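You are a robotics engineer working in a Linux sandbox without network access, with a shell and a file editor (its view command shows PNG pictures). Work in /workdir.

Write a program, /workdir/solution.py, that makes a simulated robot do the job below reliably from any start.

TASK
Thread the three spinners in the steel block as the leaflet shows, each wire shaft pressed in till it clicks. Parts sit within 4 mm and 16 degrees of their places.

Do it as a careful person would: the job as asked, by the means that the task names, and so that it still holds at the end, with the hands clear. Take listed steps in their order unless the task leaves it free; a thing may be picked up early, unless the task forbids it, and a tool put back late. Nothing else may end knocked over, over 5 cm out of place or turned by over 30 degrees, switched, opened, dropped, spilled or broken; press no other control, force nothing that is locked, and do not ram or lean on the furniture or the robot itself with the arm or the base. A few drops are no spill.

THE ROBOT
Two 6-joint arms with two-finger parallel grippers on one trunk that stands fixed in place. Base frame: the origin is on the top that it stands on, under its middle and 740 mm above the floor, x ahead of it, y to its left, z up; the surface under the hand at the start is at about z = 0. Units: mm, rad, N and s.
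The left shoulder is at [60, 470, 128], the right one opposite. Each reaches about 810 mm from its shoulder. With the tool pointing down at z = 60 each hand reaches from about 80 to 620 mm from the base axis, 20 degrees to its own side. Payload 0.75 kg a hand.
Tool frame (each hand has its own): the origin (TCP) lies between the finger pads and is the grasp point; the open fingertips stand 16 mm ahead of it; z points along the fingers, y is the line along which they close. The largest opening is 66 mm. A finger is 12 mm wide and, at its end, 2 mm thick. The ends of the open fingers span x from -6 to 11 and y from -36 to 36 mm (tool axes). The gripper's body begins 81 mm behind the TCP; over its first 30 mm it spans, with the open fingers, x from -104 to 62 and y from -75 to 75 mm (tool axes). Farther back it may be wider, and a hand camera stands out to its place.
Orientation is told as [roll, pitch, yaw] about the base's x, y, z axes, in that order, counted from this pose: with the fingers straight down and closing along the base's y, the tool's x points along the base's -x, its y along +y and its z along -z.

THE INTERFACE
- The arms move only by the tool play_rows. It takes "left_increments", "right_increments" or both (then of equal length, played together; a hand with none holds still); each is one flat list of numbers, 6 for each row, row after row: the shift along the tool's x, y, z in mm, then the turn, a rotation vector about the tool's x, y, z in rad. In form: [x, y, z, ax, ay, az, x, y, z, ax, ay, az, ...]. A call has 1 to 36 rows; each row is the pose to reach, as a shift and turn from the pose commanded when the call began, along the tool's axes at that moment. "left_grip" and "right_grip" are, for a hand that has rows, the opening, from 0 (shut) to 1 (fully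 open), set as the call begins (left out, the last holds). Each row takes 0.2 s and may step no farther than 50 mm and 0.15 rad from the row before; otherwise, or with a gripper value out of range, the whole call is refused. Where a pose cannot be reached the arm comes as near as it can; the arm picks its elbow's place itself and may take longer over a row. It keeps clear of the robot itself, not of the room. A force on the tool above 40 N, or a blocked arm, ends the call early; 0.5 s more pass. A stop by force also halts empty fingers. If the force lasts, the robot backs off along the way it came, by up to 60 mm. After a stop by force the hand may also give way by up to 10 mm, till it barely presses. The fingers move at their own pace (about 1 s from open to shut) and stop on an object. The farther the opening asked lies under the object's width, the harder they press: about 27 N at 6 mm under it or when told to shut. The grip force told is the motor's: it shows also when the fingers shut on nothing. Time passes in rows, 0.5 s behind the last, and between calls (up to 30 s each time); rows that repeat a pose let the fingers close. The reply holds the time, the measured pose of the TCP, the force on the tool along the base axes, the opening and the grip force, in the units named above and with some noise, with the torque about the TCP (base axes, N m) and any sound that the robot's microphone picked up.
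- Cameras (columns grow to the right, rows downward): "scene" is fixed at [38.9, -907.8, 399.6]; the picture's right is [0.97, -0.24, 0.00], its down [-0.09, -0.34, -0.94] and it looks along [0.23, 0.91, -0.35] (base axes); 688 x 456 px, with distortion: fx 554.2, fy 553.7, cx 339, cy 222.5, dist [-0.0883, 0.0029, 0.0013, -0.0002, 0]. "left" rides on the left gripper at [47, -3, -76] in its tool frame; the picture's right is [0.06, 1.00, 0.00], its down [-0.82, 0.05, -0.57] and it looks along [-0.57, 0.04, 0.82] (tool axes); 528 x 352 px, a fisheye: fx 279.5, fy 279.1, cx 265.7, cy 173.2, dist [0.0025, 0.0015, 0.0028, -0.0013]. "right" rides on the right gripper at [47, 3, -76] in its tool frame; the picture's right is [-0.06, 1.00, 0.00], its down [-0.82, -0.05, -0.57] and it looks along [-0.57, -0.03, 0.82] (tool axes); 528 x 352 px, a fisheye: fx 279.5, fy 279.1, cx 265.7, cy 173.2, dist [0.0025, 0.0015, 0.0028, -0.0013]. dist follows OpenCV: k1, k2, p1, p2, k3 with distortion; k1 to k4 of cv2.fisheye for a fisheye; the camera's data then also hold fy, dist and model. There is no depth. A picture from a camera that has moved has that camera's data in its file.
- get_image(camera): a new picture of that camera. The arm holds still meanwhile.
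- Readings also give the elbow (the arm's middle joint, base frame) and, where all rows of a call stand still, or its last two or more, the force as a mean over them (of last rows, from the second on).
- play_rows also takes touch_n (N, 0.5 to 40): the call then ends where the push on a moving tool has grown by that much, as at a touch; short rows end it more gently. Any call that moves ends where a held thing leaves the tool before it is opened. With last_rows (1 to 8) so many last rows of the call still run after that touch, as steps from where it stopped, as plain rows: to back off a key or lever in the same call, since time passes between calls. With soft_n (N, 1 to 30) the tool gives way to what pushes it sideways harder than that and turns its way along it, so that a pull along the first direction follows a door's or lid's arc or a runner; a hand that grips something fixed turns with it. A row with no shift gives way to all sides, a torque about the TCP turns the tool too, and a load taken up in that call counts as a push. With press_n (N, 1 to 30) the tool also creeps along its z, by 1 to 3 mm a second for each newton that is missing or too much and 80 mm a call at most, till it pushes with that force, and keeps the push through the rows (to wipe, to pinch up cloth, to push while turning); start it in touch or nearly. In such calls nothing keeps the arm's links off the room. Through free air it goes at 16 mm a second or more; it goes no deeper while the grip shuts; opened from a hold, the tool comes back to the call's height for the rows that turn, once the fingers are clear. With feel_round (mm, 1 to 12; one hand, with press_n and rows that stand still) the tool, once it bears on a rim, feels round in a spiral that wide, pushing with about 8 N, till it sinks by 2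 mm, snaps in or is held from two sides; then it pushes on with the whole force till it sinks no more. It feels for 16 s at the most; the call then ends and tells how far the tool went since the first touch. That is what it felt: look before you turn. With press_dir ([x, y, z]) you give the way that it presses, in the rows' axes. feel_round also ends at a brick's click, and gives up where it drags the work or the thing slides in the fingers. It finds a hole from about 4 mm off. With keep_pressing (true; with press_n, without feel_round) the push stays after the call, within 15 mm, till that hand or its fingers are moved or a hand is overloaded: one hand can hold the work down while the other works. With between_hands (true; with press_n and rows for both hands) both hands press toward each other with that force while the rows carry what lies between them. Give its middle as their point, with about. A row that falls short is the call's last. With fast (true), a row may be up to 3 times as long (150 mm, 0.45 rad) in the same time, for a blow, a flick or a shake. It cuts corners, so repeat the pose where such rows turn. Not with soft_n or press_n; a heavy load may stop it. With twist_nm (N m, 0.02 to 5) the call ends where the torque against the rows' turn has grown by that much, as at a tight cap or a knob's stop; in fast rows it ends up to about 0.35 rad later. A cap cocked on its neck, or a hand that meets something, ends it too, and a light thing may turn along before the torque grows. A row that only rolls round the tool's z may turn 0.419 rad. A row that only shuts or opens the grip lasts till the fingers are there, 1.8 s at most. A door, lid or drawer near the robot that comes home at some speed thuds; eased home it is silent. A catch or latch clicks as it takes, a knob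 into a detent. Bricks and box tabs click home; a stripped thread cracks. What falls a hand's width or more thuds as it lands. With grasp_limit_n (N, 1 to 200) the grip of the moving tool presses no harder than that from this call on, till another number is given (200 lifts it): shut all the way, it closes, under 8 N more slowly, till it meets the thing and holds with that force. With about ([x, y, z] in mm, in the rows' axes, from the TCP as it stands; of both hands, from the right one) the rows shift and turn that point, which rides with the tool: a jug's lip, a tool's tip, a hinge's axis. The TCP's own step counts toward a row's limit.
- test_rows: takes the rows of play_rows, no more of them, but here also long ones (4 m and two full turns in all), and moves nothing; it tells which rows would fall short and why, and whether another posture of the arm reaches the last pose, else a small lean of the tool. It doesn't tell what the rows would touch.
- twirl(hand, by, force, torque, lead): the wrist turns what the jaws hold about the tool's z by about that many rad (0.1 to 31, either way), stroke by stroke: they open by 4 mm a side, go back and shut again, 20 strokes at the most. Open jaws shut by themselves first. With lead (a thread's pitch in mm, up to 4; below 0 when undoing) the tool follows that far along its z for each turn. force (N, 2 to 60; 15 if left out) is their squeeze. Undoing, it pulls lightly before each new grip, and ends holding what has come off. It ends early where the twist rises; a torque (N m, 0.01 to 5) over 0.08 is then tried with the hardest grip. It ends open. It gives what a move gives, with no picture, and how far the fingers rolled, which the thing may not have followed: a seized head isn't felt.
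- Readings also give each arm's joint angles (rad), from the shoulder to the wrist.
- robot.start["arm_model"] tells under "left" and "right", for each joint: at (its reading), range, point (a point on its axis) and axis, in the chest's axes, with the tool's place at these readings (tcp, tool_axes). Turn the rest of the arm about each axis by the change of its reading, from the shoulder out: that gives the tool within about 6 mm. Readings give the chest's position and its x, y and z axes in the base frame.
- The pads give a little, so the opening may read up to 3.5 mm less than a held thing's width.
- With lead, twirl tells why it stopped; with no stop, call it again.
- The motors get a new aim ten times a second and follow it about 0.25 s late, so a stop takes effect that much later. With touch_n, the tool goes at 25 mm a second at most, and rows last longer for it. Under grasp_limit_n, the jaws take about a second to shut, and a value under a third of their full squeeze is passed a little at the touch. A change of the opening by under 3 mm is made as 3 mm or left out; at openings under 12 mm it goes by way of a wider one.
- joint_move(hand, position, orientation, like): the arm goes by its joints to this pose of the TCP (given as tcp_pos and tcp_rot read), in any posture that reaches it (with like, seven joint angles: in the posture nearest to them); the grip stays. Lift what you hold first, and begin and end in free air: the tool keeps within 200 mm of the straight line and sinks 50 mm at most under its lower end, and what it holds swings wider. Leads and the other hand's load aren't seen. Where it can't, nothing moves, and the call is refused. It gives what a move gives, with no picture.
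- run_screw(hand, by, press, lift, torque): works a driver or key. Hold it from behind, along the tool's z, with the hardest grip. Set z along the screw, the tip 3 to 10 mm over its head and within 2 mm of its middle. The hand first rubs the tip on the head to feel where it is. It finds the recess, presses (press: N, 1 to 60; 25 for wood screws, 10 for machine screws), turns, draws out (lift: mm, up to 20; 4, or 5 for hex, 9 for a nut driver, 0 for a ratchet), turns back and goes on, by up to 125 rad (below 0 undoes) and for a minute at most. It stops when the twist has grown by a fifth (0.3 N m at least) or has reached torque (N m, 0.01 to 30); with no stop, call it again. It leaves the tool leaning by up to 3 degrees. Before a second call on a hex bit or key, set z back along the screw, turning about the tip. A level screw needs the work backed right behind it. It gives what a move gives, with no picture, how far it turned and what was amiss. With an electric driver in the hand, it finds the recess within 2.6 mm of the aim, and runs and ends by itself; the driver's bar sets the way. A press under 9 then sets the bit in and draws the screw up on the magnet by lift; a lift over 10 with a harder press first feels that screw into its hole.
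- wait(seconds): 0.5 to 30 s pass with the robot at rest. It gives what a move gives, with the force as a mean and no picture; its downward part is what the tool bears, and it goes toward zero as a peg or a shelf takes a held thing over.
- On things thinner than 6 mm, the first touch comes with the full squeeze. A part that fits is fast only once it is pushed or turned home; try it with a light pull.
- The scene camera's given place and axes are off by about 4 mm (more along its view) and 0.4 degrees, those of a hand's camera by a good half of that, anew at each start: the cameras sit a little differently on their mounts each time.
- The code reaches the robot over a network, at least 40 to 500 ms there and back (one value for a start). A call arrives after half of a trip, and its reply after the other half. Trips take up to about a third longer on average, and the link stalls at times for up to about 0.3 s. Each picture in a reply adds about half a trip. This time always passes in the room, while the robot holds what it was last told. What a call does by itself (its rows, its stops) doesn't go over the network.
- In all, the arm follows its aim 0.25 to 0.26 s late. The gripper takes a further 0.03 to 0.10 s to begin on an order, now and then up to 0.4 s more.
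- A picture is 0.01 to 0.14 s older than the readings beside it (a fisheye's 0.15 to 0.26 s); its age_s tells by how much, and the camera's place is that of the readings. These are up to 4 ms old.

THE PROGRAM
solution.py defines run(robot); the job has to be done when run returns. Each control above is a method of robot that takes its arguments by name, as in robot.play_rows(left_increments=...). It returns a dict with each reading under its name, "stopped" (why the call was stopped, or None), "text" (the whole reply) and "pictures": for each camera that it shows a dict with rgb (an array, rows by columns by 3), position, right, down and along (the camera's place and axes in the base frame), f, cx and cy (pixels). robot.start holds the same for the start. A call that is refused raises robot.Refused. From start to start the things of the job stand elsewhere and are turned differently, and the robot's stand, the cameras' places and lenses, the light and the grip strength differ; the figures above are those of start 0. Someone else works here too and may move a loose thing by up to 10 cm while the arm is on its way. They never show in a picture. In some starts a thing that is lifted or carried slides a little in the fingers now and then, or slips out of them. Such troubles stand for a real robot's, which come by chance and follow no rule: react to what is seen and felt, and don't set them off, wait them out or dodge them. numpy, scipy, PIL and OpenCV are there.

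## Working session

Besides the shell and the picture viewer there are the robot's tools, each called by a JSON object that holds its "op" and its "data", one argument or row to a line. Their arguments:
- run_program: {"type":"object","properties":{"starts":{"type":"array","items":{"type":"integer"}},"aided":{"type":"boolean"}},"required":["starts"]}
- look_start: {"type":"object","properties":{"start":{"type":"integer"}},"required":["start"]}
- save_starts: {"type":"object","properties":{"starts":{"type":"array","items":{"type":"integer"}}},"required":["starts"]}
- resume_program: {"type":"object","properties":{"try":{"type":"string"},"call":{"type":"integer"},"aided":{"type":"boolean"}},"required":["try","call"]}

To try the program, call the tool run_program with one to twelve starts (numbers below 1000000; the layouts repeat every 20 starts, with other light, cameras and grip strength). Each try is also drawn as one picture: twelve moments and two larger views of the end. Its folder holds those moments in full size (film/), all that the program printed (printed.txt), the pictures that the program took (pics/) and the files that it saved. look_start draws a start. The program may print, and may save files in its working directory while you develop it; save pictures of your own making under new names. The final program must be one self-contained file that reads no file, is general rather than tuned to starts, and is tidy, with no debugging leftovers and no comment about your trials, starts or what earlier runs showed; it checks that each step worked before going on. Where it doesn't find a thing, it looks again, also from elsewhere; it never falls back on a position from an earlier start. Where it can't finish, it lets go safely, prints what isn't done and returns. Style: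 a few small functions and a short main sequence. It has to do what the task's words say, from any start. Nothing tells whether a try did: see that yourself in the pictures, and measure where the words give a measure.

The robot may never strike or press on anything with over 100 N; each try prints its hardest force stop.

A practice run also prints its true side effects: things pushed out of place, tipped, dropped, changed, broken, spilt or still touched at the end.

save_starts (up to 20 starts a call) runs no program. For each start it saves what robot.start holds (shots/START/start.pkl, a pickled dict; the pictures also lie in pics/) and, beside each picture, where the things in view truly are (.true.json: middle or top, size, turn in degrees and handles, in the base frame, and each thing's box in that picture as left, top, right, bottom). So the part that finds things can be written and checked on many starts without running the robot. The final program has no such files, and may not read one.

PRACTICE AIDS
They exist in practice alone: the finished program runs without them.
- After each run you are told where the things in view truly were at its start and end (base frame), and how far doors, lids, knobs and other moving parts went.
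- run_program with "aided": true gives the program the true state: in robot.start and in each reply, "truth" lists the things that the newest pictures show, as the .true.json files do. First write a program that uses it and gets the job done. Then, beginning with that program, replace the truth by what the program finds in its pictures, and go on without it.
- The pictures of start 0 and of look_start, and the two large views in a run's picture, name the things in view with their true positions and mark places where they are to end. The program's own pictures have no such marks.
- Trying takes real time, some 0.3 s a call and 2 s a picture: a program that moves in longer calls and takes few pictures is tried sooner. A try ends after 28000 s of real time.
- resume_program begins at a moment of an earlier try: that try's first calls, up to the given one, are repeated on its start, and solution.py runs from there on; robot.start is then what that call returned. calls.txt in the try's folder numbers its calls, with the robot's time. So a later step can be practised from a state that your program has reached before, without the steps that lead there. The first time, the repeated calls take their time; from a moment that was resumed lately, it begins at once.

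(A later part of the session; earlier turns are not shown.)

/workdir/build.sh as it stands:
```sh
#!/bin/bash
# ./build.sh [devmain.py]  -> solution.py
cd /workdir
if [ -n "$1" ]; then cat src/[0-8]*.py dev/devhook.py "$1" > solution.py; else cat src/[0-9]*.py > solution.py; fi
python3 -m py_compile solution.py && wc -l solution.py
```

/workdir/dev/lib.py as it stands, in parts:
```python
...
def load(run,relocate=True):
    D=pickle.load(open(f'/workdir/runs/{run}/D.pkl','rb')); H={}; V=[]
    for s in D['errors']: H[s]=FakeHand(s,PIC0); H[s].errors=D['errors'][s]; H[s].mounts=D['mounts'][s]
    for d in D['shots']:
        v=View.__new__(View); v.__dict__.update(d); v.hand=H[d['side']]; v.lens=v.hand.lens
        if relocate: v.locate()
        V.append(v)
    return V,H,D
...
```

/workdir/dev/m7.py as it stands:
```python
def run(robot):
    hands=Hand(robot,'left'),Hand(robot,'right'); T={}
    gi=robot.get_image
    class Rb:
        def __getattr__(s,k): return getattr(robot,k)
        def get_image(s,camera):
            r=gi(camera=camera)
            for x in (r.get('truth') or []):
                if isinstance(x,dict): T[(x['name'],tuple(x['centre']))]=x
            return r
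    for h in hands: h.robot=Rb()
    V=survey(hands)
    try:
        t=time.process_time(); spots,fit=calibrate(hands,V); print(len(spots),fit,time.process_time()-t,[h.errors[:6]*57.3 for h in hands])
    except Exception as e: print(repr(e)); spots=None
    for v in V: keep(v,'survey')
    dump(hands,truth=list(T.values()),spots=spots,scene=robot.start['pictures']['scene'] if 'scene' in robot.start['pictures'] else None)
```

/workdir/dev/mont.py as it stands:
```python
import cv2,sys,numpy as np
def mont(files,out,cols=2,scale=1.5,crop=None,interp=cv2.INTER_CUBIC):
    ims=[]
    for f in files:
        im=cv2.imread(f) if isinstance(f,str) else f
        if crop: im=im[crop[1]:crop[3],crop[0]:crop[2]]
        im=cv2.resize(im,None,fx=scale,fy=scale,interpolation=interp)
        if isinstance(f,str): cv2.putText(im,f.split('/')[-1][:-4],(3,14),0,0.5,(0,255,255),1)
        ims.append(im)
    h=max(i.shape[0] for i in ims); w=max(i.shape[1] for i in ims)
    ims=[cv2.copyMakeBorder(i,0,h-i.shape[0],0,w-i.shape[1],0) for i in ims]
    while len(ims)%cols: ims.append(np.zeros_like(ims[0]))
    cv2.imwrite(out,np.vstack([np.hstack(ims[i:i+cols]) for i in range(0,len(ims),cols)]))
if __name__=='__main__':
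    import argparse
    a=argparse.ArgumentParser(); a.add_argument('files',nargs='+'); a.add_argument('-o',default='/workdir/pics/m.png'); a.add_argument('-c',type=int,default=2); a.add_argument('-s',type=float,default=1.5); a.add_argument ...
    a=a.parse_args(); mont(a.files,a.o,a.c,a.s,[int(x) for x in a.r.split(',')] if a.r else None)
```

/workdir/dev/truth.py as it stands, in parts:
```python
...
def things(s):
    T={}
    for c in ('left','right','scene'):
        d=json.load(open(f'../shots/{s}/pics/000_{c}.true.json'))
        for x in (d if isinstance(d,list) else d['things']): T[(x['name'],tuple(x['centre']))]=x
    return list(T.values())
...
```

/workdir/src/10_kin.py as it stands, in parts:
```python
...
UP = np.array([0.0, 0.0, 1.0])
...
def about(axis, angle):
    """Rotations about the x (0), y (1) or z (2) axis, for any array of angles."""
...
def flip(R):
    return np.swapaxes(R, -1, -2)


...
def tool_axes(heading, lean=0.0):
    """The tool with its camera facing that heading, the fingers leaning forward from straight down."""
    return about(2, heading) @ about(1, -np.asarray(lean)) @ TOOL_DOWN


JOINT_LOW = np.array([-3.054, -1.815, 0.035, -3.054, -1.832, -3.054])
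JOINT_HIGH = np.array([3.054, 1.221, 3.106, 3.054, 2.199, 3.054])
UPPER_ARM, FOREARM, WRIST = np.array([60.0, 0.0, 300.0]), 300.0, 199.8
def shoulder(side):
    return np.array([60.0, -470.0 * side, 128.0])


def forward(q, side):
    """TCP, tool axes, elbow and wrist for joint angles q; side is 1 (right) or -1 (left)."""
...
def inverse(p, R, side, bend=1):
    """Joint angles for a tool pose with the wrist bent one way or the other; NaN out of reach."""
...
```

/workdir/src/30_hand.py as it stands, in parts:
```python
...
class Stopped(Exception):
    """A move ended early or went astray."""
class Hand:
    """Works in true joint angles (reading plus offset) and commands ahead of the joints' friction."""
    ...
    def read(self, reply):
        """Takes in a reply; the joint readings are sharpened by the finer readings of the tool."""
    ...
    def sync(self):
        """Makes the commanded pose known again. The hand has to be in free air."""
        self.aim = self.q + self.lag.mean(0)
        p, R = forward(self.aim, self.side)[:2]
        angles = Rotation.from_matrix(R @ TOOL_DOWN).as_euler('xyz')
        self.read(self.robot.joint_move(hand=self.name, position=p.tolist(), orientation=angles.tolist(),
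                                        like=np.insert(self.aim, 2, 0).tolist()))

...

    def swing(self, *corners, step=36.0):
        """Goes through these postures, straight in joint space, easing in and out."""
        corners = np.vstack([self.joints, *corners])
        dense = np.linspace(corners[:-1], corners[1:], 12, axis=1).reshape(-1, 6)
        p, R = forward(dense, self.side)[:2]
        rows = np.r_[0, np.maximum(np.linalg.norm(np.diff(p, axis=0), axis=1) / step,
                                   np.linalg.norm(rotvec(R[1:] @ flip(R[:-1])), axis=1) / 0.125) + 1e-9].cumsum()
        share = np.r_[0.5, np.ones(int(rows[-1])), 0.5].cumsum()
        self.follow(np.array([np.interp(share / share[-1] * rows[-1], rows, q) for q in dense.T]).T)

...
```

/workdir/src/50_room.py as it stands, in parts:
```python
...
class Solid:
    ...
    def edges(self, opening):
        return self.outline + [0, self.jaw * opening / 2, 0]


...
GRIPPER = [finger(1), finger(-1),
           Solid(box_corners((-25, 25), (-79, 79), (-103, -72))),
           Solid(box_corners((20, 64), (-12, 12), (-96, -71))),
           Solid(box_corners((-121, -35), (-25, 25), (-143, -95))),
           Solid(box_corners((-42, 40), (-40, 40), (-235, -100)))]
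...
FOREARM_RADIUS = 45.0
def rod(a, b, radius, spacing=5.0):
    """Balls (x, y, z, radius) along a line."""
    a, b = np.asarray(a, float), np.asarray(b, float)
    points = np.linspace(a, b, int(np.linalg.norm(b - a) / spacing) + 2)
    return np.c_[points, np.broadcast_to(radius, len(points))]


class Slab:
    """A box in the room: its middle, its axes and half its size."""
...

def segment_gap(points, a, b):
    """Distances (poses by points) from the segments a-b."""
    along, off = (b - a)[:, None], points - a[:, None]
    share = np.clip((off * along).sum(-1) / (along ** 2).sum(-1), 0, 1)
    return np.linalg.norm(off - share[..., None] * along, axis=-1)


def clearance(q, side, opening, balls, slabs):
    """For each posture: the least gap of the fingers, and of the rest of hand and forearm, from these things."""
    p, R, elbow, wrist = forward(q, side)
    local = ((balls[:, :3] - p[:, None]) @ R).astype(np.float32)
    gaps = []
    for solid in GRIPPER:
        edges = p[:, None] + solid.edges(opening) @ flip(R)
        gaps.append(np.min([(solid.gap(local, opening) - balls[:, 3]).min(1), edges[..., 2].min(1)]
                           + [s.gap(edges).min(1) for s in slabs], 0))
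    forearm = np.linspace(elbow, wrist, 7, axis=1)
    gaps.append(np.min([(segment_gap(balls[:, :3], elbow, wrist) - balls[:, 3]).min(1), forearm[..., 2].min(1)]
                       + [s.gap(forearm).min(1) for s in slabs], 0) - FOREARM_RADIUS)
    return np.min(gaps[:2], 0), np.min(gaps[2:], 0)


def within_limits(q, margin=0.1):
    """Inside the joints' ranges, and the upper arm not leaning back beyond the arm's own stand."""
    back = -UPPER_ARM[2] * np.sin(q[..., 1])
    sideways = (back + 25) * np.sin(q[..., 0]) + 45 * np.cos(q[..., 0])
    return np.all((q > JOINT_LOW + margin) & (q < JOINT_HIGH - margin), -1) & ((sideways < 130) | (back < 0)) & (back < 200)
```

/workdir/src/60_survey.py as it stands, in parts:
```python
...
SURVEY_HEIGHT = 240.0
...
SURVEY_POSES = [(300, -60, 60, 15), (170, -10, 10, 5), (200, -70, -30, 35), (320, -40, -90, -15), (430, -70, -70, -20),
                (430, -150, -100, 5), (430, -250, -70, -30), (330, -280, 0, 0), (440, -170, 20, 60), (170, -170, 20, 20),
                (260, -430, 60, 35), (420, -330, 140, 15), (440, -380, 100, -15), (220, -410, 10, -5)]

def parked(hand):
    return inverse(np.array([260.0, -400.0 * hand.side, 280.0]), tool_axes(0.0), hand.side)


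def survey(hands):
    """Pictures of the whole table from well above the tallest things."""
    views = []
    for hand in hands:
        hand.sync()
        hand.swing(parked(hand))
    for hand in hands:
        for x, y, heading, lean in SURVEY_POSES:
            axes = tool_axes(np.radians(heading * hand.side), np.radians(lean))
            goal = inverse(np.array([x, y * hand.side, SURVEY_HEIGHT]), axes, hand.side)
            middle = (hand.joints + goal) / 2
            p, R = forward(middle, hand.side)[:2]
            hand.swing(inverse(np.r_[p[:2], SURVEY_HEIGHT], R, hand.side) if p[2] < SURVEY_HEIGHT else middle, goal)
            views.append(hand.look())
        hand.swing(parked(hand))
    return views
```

{"op": "run_program", "data": {
  "starts": [0,1],
  "aided": true
}}

```text
start 0: the program crashed; ended at 48 s after 25 calls; force stops 0; side effects: none; picture: runs/024_start0/film.png
truly, at the start (base frame, mm): steel threading block middle [308.0, 65.0, 11.0], turned 4.0 degrees; spinner skirt middle [263.0, 113.0, 23.0], turned -125.0 degrees; brass bullet weight middle [359.0, 159.0, 25.0], turned 41.0 degrees; spinner bead middle [259.0, -414.0, 26.0], turned -72.0 degrees; spinner bead middle [231.0, -326.0, 26.0], turned -72.0 degrees; spinner blade middle [451.0, -315.0, 8.0], turned 40.0 degrees; spinner bead middle [288.0, -332.0, 26.0], turned -72.0 degrees; spinner skirt middle [321.0, 261.0, 36.0], turned -170.0 degrees; brass bullet weight middle [415.0, 126.0, 7.0], turned 12.0 degrees; spinner bead middle [302.0, -376.0, 26.0], turned -72.0 degrees; spinner blade middle [382.0, -240.0, 17.0], turned 29.0 degrees; spinner bead middle [217.0, -282.0, 26.0], turned -72.0 degrees; spinner skirt middle [352.0,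 349.0, 36.0], turned 129.0 degrees; brass bullet weight middle [461.0, 239.0, 13.0], turned 157.0 degrees; spinner bead middle [274.0, -289.0, 26.0], turned -72.0 degrees; spinner blade middle [362.0, -445.0, 5.0], turned 117.0 degrees
truly, at the end (base frame, mm): steel threading block middle [308.0, 65.0, 11.0], turned 4.0 degrees; spinner skirt middle [263.0, 113.0, 23.0], turned -125.0 degrees; brass bullet weight middle [359.0, 159.0, 25.0], turned 41.0 degrees; spinner bead middle [259.0, -414.0, 26.0], turned -72.0 degrees; spinner bead middle [231.0, -326.0, 26.0], turned -72.0 degrees; spinner blade middle [451.0, -315.0, 8.0], turned 40.0 degrees; spinner bead middle [288.0, -332.0, 26.0], turned -72.0 degrees; spinner skirt middle [321.0, 261.0, 36.0], turned -170.0 degrees; brass bullet weight middle [415.0, 126.0, 7.0], turned 12.0 degrees; spinner bead middle [302.0, -376.0, 26.0], turned -72.0 degrees; spinner blade middle [382.0, -240.0, 17.0], turned 29.0 degrees; spinner bead middle [217.0, -282.0, 26.0], turned -72.0 degrees; spinner skirt middle [352.0, 349.0, 36.0], turned 129.0 degrees; brass bullet weight middle [461.0, 239.0, 13.0], turned 157.0 degrees; spinner bead middle [274.0, -289.0, 26.0], turned -72.0 degrees; spinner blade middle [362.0, -445.0, 5.0], turned 117.0 degrees
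Traceback (most recent call last):
  File "solution.py", line 583, in run
    V=survey(hands)
  File "solution.py", line 540, in survey
    hand.swing(inverse(np.r_[p[:2], SURVEY_HEIGHT], R, hand.side) if p[2] < SURVEY_HEIGHT else middle, goal)
    ~~~~~~~~~~^^^^^^^^^^^^^^^^^^^^^^^^^^^^^^^^^^^^^^^^^^^^^^^^^^^^^^^^^^^^^^^^^^^^^^^^^^^^^^^^^^^^^^^^^^^^^^
  File "solution.py", line 296, in swing
    self.follow(np.array([np.interp(share / share[-1] * rows[-1], rows, q) for q in dense.T]).T)
    ~~~~~~~~~~~^^^^^^^^^^^^^^^^^^^^^^^^^^^^^^^^^^^^^^^^^^^^^^^^^^^^^^^^^^^^^^^^^^^^^^^^^^^^^^^^^
  File "solution.py", line 273, in follow
    self.send([np.where(abs(first) > 8e-4, taken_up, self.aim)] + aims + [aim] * hold, **options)
    ~~~~~~~~~^^^^^^^^^^^^^^^^^^^^^^^^^^^^^^^^^^^^^^^^^^^^^^^^^^^^^^^^^^^^^^^^^^^^^^^^^^^^^^^^^^^^
  File "solution.py", line 259, in send
    raise Stopped(self.reply['stopped'])
<run_path>.Stopped: stopped in row 8 (left hand): the arm was blocked; the commanded pose is now the measured one

start 1: the program crashed; ended at 46 s after 25 calls; force stops 0; side effects: none; picture: runs/024_start1/film.png
truly, at the start (base frame, mm): steel threading block middle [345.0, -17.0, 11.0], turned -66.0 degrees; spinner skirt middle [294.0, 195.0, 38.0], turned 72.0 degrees; brass bullet weight middle [270.0, 340.0, 25.0], turned 135.0 degrees; spinner bead middle [266.0, -394.0, 26.0], turned -68.0 degrees; spinner bead middle [232.0, -309.0, 26.0], turned -68.0 degrees; spinner blade middle [366.0, -393.0, 9.0], turned 51.0 degrees; spinner bead middle [289.0, -311.0, 26.0], turned -68.0 degrees; spinner skirt middle [373.0, 185.0, 36.0], turned -92.0 degrees; brass bullet weight middle [264.0, 243.0, 25.0], turned -78.0 degrees; spinner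 bead middle [306.0, -353.0, 26.0], turned -68.0 degrees; spinner blade middle [460.0, -356.0, 7.0], turned 113.0 degrees; spinner bead middle [214.0, -266.0, 26.0], turned -68.0 degrees; spinner skirt middle [396.0, 338.0, 36.0], turned -42.0 degrees; brass bullet weight middle [324.0, 276.0, 25.0], turned -171.0 degrees; spinner bead middle [271.0, -268.0, 26.0], turned -68.0 degrees; spinner blade middle [385.0, -197.0, 9.0], turned 111.0 degrees
truly, at the end (base frame, mm): steel threading block middle [345.0, -17.0, 11.0], turned -66.0 degrees; spinner skirt middle [294.0, 195.0, 38.0], turned 72.0 degrees; brass bullet weight middle [270.0, 340.0, 25.0], turned 135.0 degrees; spinner bead middle [266.0, -394.0, 26.0], turned -68.0 degrees; spinner bead middle [232.0, -309.0, 26.0], turned -68.0 degrees; spinner blade middle [366.0, -393.0, 9.0], turned 51.0 degrees; spinner bead middle [289.0, -311.0, 26.0], turned -68.0 degrees; spinner skirt middle [373.0, 185.0, 36.0], turned -92.0 degrees; brass bullet weight middle [264.0, 243.0, 25.0], turned -78.0 degrees; spinner bead middle [306.0, -353.0, 26.0], turned -68.0 degrees; spinner blade middle [460.0, -356.0, 7.0], turned 113.0 degrees; spinner bead middle [214.0, -266.0, 26.0], turned -68.0 degrees; spinner skirt middle [396.0, 338.0, 36.0], turned -42.0 degrees; brass bullet weight middle [324.0, 276.0, 25.0], turned -171.0 degrees; spinner bead middle [271.0, -268.0, 26.0], turned -68.0 degrees; spinner blade middle [385.0, -197.0, 9.0], turned 111.0 degrees
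Traceback (most recent call last):
  File "solution.py", line 583, in run
    V=survey(hands)
  File "solution.py", line 540, in survey
    hand.swing(inverse(np.r_[p[:2], SURVEY_HEIGHT], R, hand.side) if p[2] < SURVEY_HEIGHT else middle, goal)
    ~~~~~~~~~~^^^^^^^^^^^^^^^^^^^^^^^^^^^^^^^^^^^^^^^^^^^^^^^^^^^^^^^^^^^^^^^^^^^^^^^^^^^^^^^^^^^^^^^^^^^^^^
  File "solution.py", line 296, in swing
    self.follow(np.array([np.interp(share / share[-1] * rows[-1], rows, q) for q in dense.T]).T)
    ~~~~~~~~~~~^^^^^^^^^^^^^^^^^^^^^^^^^^^^^^^^^^^^^^^^^^^^^^^^^^^^^^^^^^^^^^^^^^^^^^^^^^^^^^^^^
  File "solution.py", line 273, in follow
    self.send([np.where(abs(first) > 8e-4, taken_up, self.aim)] + aims + [aim] * hold, **options)
    ~~~~~~~~~^^^^^^^^^^^^^^^^^^^^^^^^^^^^^^^^^^^^^^^^^^^^^^^^^^^^^^^^^^^^^^^^^^^^^^^^^^^^^^^^^^^^
  File "solution.py", line 259, in send
    raise Stopped(self.reply['stopped'])
<run_path>.Stopped: stopped in row 7 (left hand): the arm was blocked; the commanded pose is now the measured one
```

```bash
cd /workdir && python3 - <<'E'
s=open('/workdir/src/50_room.py').read()
a=s.index('def clearance(')
s=s[:a]+'''def within_limits(q, margin=0.1):
    """Inside the joints' ranges, off the wrist's dead point, and the upper arm not leaning back out of its stand."""
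    back = -UPPER_ARM[2] * np.sin(q[..., 1])
    sideways = (back + 25) * np.sin(q[..., 0]) + 45 * np.cos(q[..., 0])
    return (np.all((q > JOINT_LOW + margin) & (q < JOINT_HIGH - margin), -1) & (q[..., 4] > 0.12 + margin)
            & (q[..., 2] > 0.25 + margin) & ((sideways < 135 - 100 * margin) | (back < 0)) & (back < 200))


class Room:
    """What one hand has to keep clear of: balls (x, y, z, radius), slabs, the table and the robot."""

    def __init__(self, hand, other, balls=(), slabs=()):
        p, _, elbow, wrist = forward(other.joints, other.side)
        robot = [rod((0, 0, 0), (-150, 0, 500), 60, 40), rod(shoulder(other.side), elbow, 70, 50),
                 rod(elbow, wrist, 60, 50), rod(wrist, p, 110, 50), np.r_[shoulder(hand.side) - 40 * UP, 70][None]]
        walls = [Slab((0, y, 0), np.eye(3), (2000, 500, 2000)) for y in (-1095, 1095)]
        self.hand, self.balls, self.slabs = hand, np.vstack(robot + list(balls)), walls + list(slabs)

    def to_slabs(self, points):
        return np.min([points[..., 2]] + [s.gap(points) for s in self.slabs], 0)

    def gaps(self, q, opening, load=None):
        """For each posture: the least gap of the fingers with their load (balls in the tool's frame), and of the rest."""
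        p, R, elbow, wrist = forward(q, self.hand.side)
        centres, radii = self.balls[:, :3], self.balls[:, 3]
        near = np.linalg.norm(centres - (p + wrist)[:, None] / 2, axis=-1).min(0) < 220 + radii
        local = ((centres[near] - p[:, None]) @ R).astype(np.float32)
        gaps = [np.minimum((solid.gap(local, opening) - radii[near]).min(1, initial=99),
                           self.to_slabs(p[:, None] + solid.edges(opening) @ flip(R)).min(1)) for solid in GRIPPER]
        gaps.append(np.minimum((segment_gap(centres, elbow, wrist) - radii).min(1),
                               self.to_slabs(np.linspace(elbow, wrist, 7, axis=1)).min(1)) - FOREARM_RADIUS)
        front = np.minimum(gaps[0], gaps[1])
        for ball in () if load is None else load:
            front = np.min([front, (np.linalg.norm(local - ball[:3], axis=-1) - radii[near]).min(1, initial=99) - ball[3],
                            self.to_slabs(p + R @ ball[:3]) - ball[3]], 0)
        return front, np.min(gaps[2:], 0)

    def room_at(self, q, opening, load=None):
        """The least gap of anything on the arm; far below zero outside the arm's limits."""
        fine, gap = within_limits(q, 0.02), np.full(len(q), -99.0)
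        if fine.any():
            front, rest = self.gaps(q[fine], opening, load)
            gap[fine] = np.minimum(front, rest - 4)
        return gap

    def route(self, goal, load=None, wanted=22.0):
        """Postures to pass on the way to a goal, with more room the farther they are from both ends."""
        ends, opening, rng = np.array([self.hand.joints, goal]), self.hand.opening, np.random.default_rng(0)
        lever = np.array([500.0, 500, 400, 200, 220, 130])
        at_ends = np.maximum(self.room_at(ends, opening, load), -5) - 1

        def free(q):
            away = np.linalg.norm((q[:, None] - ends) * lever, axis=-1)
            return self.room_at(q, opening, load) > np.minimum(wanted, (at_ends + 0.08 * away).min(1))

        p, R = forward(ends, self.hand.side)[:2]
        nodes = np.vstack([ends] + [inverse(p + rise * UP - back * R[..., 2], R, self.hand.side)
                                    for rise in (0, 25, 60, 120, 200) for back in (0, 40) if rise or back])
        for spread in (0.0, 0.25, 0.5, 0.9):
            more = ends[0] + rng.uniform(size=(int(spread * 160), 1)) * (goal - ends[0]) + [0, -0.2, -0.1, 0, 0, 0]
            nodes = np.vstack([nodes, more + spread * rng.normal(size=more.shape) * [0.7, 0.7, 0.7, 1, 0.7, 1]])
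            nodes = nodes[np.r_[True, True, free(nodes[2:])]]
            way = shortest_way(nodes, lever, lambda a, b: free(np.linspace(a, b, int(np.linalg.norm((b - a) * lever) / 12) + 3)[1:-1]).all())
            if way is not None:
                return way
        raise Stopped('no free way')

    def travel(self, goal, load=None, step=36.0):
        self.hand.swing(self.route(goal, load), step=step)


def shortest_way(nodes, scale, passable):
    """The nodes after the first on the shortest way to the second; links are checked only as they come up."""
    length = np.linalg.norm((nodes[:, None] - nodes) * scale, axis=-1) + 30
    checked = set()
    for _ in range(150):
        before = sparse.csgraph.dijkstra(length, indices=1, return_predecessors=True)[1]
        if before[0] < 0:
            return None
        way = [0]
        while way[-1] != 1:
            way.append(before[way[-1]])
        for a, b in zip(way, way[1:]):
            if (a, b) not in checked and not passable(nodes[a], nodes[b]):
                length[a, b] = length[b, a] = 0
                break
            checked.add((a, b))
        else:
            return nodes[way[1:]]
'''
open('/workdir/src/50_room.py','w').write(s)
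s=open('/workdir/src/30_hand.py').read()
s=s.replace("def swing(self, *corners, step=36.0):","def swing(self, corners, step=36.0):").replace("np.vstack([self.joints, *corners])","np.vstack([self.joints, corners])")
open('/workdir/src/30_hand.py','w').write(s)
s=open('/workdir/src/60_survey.py').read()
a=s.index('def survey(')
s=s[:a]+'''def survey(hands):
    """Pictures of the whole table from well above the tallest things."""
    views, slabs = [], [Slab((300, 0, 0), np.eye(3), (300, 600, 180))]
    for hand, other in (hands, hands[::-1]):
        Room(hand, other, slabs=slabs).travel(parked(hand))
    for hand, other in (hands, hands[::-1]):
        room = Room(hand, other, slabs=slabs)
        for x, y, heading, lean in SURVEY_POSES:
            axes = tool_axes(np.radians(heading * hand.side), np.radians(lean))
            room.travel(inverse(np.array([x, y * hand.side, SURVEY_HEIGHT]), axes, hand.side))
            views.append(hand.look())
        room.travel(parked(hand))
    return views
'''
s=s.replace("(260, -430, 60, 35)","(290, -430, 60, 25)")
open('/workdir/src/60_survey.py','w').write(s)
s=open('/workdir/dev/m7.py').read()
s=s.replace("    V=survey","    for h in hands: h.sync()\n    V=survey")
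open('/workdir/dev/m7.py','w').write(s)
E
./build.sh dev/m7.py; cd dev; cat > t10.py <<'E'
from lib import *
class Hd:
    opening=66
    def __init__(s,side,p): s.side=side; s.joints=inverse(np.array(p,float),tool_axes(0),side)
    def look(s): pass
    swing=Hand.swing
    def follow(s,path):
        p,R,e,w=forward(path,s.side); low=min((p[:,None]+x.edges(66)@flip(R))[...,2].min() for x in GRIPPER)
        S=Slab((505+70+10,20,120),about(1,np.radians(30)),(12,220,160))
        if s.side>0: print(len(path),round(low),round(min(S.gap(p[:,None]+x.edges(66)@flip(R)).min() for x in GRIPPER)),within_limits(path).all(),p[-1],round(e[:,1].min()))
        s.joints=path[-1]
t=time.time(); survey((Hd(-1,(332,122,219)),Hd(1,(270,-106,219)))); print(time.time()-t)
E
python3 t10.py
```

```text
655 solution.py
10 209 242 True [ 260. -400.  280.] -497
12 222 248 True [300. -60. 240.] -496
9 221 264 True [170. -10. 240.] -359
9 211 351 True [200. -70. 240.] -311
13 213 238 True [320. -40. 240.] -336
5 223 133 True [430. -70. 240.] -331
7 217 133 True [ 430. -150.  240.] -323
8 216 121 True [ 430. -250.  240.] -433
12 216 132 True [ 330. -280.  240.] -453
11 203 145 True [ 440. -170.  240.] -452
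9 218 163 True [ 170. -170.  240.] -489
10 211 264 False [ 290. -430.  240.] -509
13 222 145 True [ 420. -330.  240.] -470
8 215 137 True [ 440. -380.  240.] -440
14 224 151 True [ 220. -410.  240.] -507
3 234 292 True [ 260. -400.  280.] -505
0.2972071170806885
```

```bash
cd /workdir && ls runs/024_start0 runs/013_start9; tail -3 runs/024_start0/calls.txt | cut -c1-300; cd dev; python3 - <<'E'
from lib import *
def sw(q):
    back=-300*np.sin(q[...,1]); return back,(back+25)*np.sin(q[...,0])+45*np.cos(q[...,0])
a=inverse(np.array([170.,-170,240]),tool_axes(np.radians(20),np.radians(20)),1); b=inverse(np.array([260.,-430,240]),tool_axes(np.radians(60),np.radians(35)),1)
m=(a+b)/2; p,R=forward(m,1)[:2]; print(p); m=inverse(np.r_[p[:2],240],R,1) if p[2]<240 else m
q=np.vstack([np.linspace(a,m,7),np.linspace(m,b,7)[1:]]); print(np.c_[q[:,:2],np.array(sw(q)).T])
for r in ('013_start9','014_start9'):
    D=pickle.load(open(f'../runs/{r}/D.pkl','rb')); l=[l for l in D['log'] if l['side']==-1][-1]; print(l['q'],sw(l['q']))
E
```

```text
runs/013_start9:
D.pkl
calls.txt
film
film.png
pics
printed.txt
solution.py

runs/024_start0:
calls.txt
film
film.png
pics
printed.txt
solution.py
23 45.7 s play_rows
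24 45.9 s get_image
25 48.1 s play_rows
[ 255.64 -327.76  226.43]
[[  1.41  -0.26  77.52 108.49]
 [  1.26  -0.3   87.83 121.21]
 [  1.11  -0.33  98.03 130.16]
 [  0.96  -0.37 108.11 134.72]
 [  0.81  -0.4  118.04 134.41]
 [  0.66  -0.44 127.83 128.94]
 [  0.51  -0.48 137.45 118.17]
 [  0.36  -0.51 147.   102.21]
 [  0.21  -0.55 156.35  81.24]
 [  0.06  -0.58 165.49  55.69]
 [ -0.09  -0.62 174.42  26.19]
 [ -0.24  -0.66 183.13  -6.51]
 [ -0.39  -0.69 191.59 -41.49]]Traceback (most recent call last):
  File "<stdin>", line 8, in <module>
KeyError: 'log'
```

View /workdir/runs/024_start0/film.png

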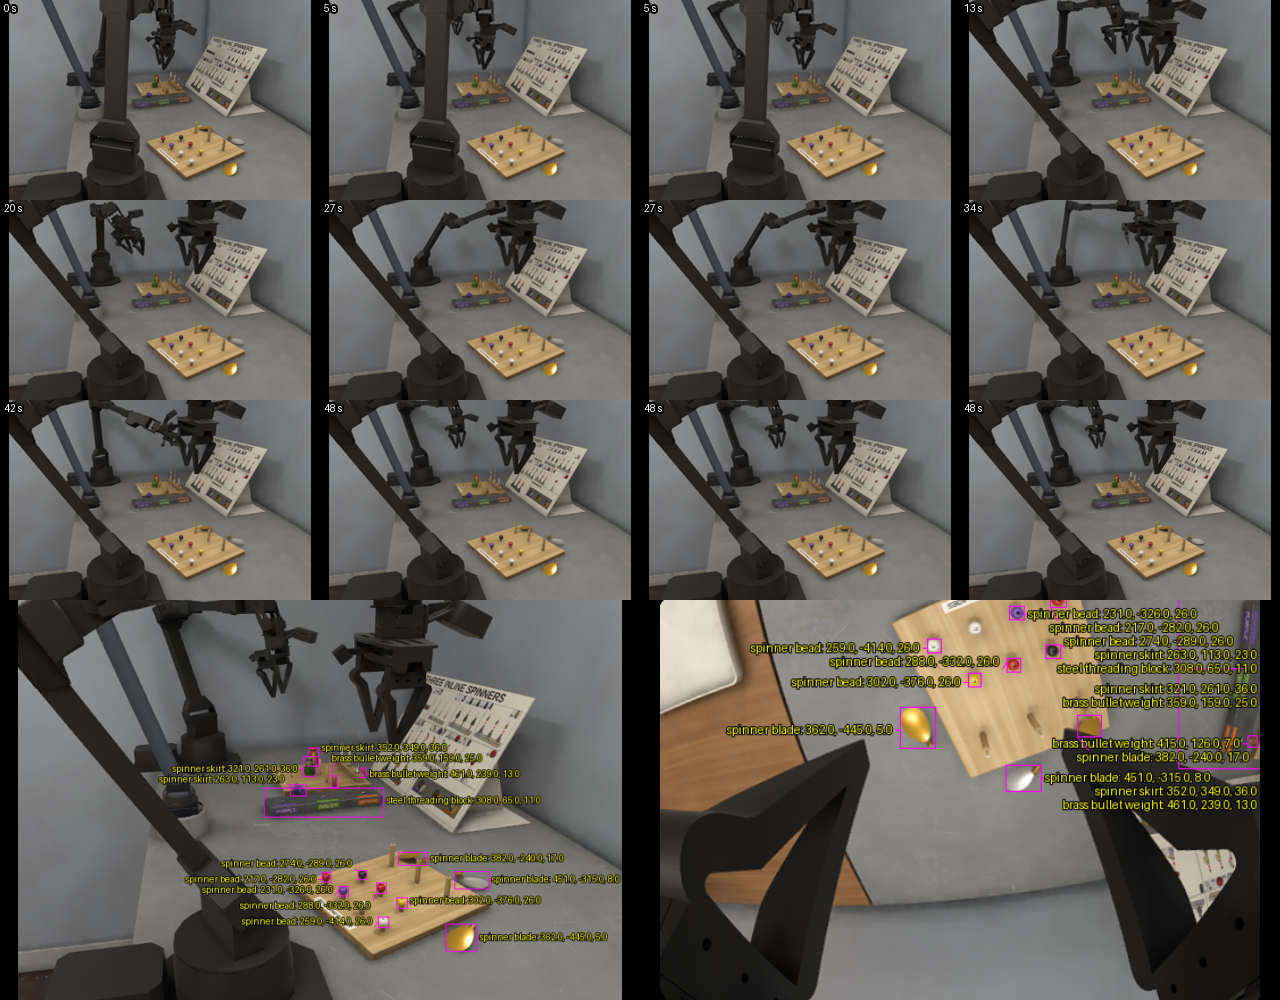

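```bash
cd /workdir && cat > solution.py <<'E'
def run(robot):
    print(robot.start['text'])
E
ls runs/024_start0/film; cd dev; python3 mont.py ../shots/{0,1,9,5,12,17}/pics/000_scene.png -c 3 -s 0.75
```

```text
00_0s.png
01_5s.png
02_5s.png
03_13s.png
04_20s.png
05_27s.png
06_27s.png
07_34s.png
08_42s.png
09_48s.png
10_48s.png
11_48s.png
```

{"op": "resume_program", "data": {
  "try": "024_start0",
  "call": 25
}}

```text
start 0: the program ran to its end; ended at 48 s after 0 calls; force stops 0; side effects: none; picture: runs/025_start0/film.png
truly, at the start (base frame, mm): steel threading block middle [308.0, 65.0, 11.0], turned 4.0 degrees; spinner skirt middle [263.0, 113.0, 23.0], turned -125.0 degrees; brass bullet weight middle [359.0, 159.0, 25.0], turned 41.0 degrees; spinner bead middle [259.0, -414.0, 26.0], turned -72.0 degrees; spinner bead middle [231.0, -326.0, 26.0], turned -72.0 degrees; spinner blade middle [451.0, -315.0, 8.0], turned 40.0 degrees; spinner bead middle [288.0, -332.0, 26.0], turned -72.0 degrees; spinner skirt middle [321.0, 261.0, 36.0], turned -170.0 degrees; brass bullet weight middle [415.0, 126.0, 7.0], turned 12.0 degrees; spinner bead middle [302.0, -376.0, 26.0], turned -72.0 degrees; spinner blade middle [382.0, -240.0, 17.0], turned 29.0 degrees; spinner bead middle [217.0, -282.0, 26.0], turned -72.0 degrees; spinner skirt middle [352.0, 349.0, 36.0], turned 129.0 degrees; brass bullet weight middle [461.0, 239.0, 13.0], turned 157.0 degrees; spinner bead middle [274.0, -289.0, 26.0], turned -72.0 degrees; spinner blade middle [362.0, -445.0, 5.0], turned 117.0 degrees
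truly, at the end (base frame, mm): steel threading block middle [308.0, 65.0, 11.0], turned 4.0 degrees; spinner skirt middle [263.0, 113.0, 23.0], turned -125.0 degrees; brass bullet weight middle [359.0, 159.0, 25.0], turned 41.0 degrees; spinner bead middle [259.0, -414.0, 26.0], turned -72.0 degrees; spinner bead middle [231.0, -326.0, 26.0], turned -72.0 degrees; spinner blade middle [451.0, -315.0, 8.0], turned 40.0 degrees; spinner bead middle [288.0, -332.0, 26.0], turned -72.0 degrees; spinner skirt middle [321.0, 261.0, 36.0], turned -170.0 degrees; brass bullet weight middle [415.0, 126.0, 7.0], turned 12.0 degrees; spinner bead middle [302.0, -376.0, 26.0], turned -72.0 degrees; spinner blade middle [382.0, -240.0, 17.0], turned 29.0 degrees; spinner bead middle [217.0, -282.0, 26.0], turned -72.0 degrees; spinner skirt middle [352.0, 349.0, 36.0], turned 129.0 degrees; brass bullet weight middle [461.0, 239.0, 13.0], turned 157.0 degrees; spinner bead middle [274.0, -289.0, 26.0], turned -72.0 degrees; spinner blade middle [362.0, -445.0, 5.0], turned 117.0 degrees
t: 48.1
left_tcp_pos: [245.0, 278.6, 232.0]
left_tcp_rot: [-0.023, -0.135, -0.529]
left_force: [6.5, 9.6, -1.4]
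left_moment: [0.15, 0.33, 0.0]
left_opening: 65.9
left_gripper_force: 0.1
left_joint angles: [0.813, -0.396, 0.0, 1.96, -0.016, 1.442, 0.284]
left_elbow: [18.0, 513.9, 428.0]
right_tcp_pos: [255.1, -402.7, 283.2]
right_tcp_rot: [0.004, -0.009, 0.001]
right_force: [0.4, 1.1, 0.5]
right_moment: [-0.08, -0.08, -0.05]
right_opening: 65.9
right_gripper_force: 0.1
right_joint angles: [0.332, -0.49, 0.0, 1.852, 0.002, 1.772, 0.328]
right_elbow: [-24.0, -499.0, 421.0]
left joints allow a turn about the tool's z of: [3.316, -2.618]
the left upper arm leant on something, up to 38 N
chest position: [-0.1, -0.0, 128.1]
chest axes: [[1.0, 0.0001, 0.0002], [-0.0001, 1.0, 0.0003], [-0.0002, -0.0003, 1.0]]
hardest press of base, trunk or arm so far: 37 N
stops so far: 1
stopped in row 8 (left hand): the arm was blocked; the commanded pose is now the measured one
```

View /workdir/pics/m.png

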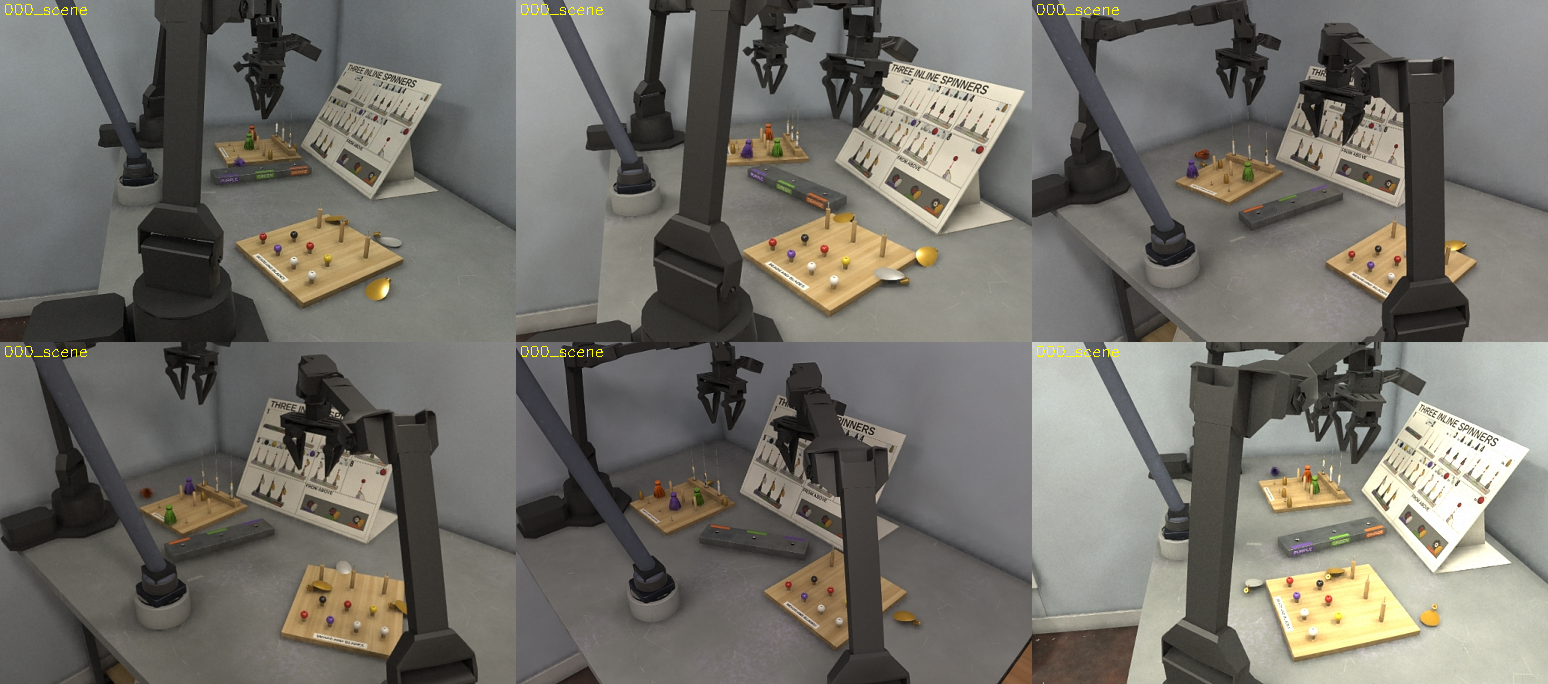

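```bash
cd /workdir && python3 - <<'E'
s=open('/workdir/src/50_room.py').read()
a=s.index('def within_limits('); b=s.index('class Room')
s=s[:a]+'''def within_limits(q, side, margin=0.1):
    """Inside the joints' ranges, off the dead points, and the upper arm not leaning back toward the wall on the left."""
    back = -UPPER_ARM[2] * np.sin(q[..., 1])
    sideways = (back + 25) * np.sin(q[..., 0]) + 45 * np.cos(q[..., 0])
    return (np.all((q > JOINT_LOW + margin) & (q < JOINT_HIGH - margin), -1) & (q[..., 4] > 0.12 + margin)
            & (q[..., 2] > 0.25 + margin) & (back < 200) & ((side > 0) | (sideways < 114 - 60 * margin)))


'''+s[b:]
s=s.replace("within_limits(q, 0.02)","within_limits(q, self.hand.side, 0.02)")
s=s.replace("        walls = [Slab((0, y, 0), np.eye(3), (2000, 500, 2000)) for y in (-1095, 1095)]\n","").replace("walls + list(slabs)","[WALL] + list(slabs)")
s=s.replace("def segment_gap","WALL = Slab((0, 1085, 0), np.eye(3), (2000, 500, 2000))\n\n\ndef segment_gap")
open('/workdir/src/50_room.py','w').write(s)
E
sed -i 's/(170, -170, 20, 20)/(180, -160, 20, 15)/' src/60_survey.py
./build.sh dev/m7.py; cd dev; sed -i 's/s.side>0/s.side<0/; s/within_limits(path)/within_limits(path,s.side,0)/; s/e\[:,1\].min/e[:,1].max/' t10.py; python3 t10.py; python3 fake.py 2>&1 | tail -1
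```

```text
657 solution.py
10 210 200 True [ 260.  400.  280.] 497
12 222 248 True [ 300.   60.  240.] 496
9 221 264 True [ 170.   10.  240.] 359
9 211 351 True [ 200.   70.  240.] 311
13 213 238 True [ 320.   40.  240.] 336
5 223 133 True [ 430.   70.  240.] 331
7 217 133 True [ 430.  150.  240.] 323
8 216 121 True [ 430.  250.  240.] 433
12 216 132 True [ 330.  280.  240.] 453
11 203 145 True [ 440.  170.  240.] 452
9 215 162 True [ 180.  160.  240.] 469
14 221 265 True [ 290.  430.  240.] 494
13 222 145 True [ 420.  330.  240.] 470
8 215 135 True [ 440.  380.  240.] 440
14 224 143 True [ 220.  410.  240.] 507
3 234 292 True [ 260.  400.  280.] 505
0.23262596130371094
calls 35 pics 28 t 103.2
```

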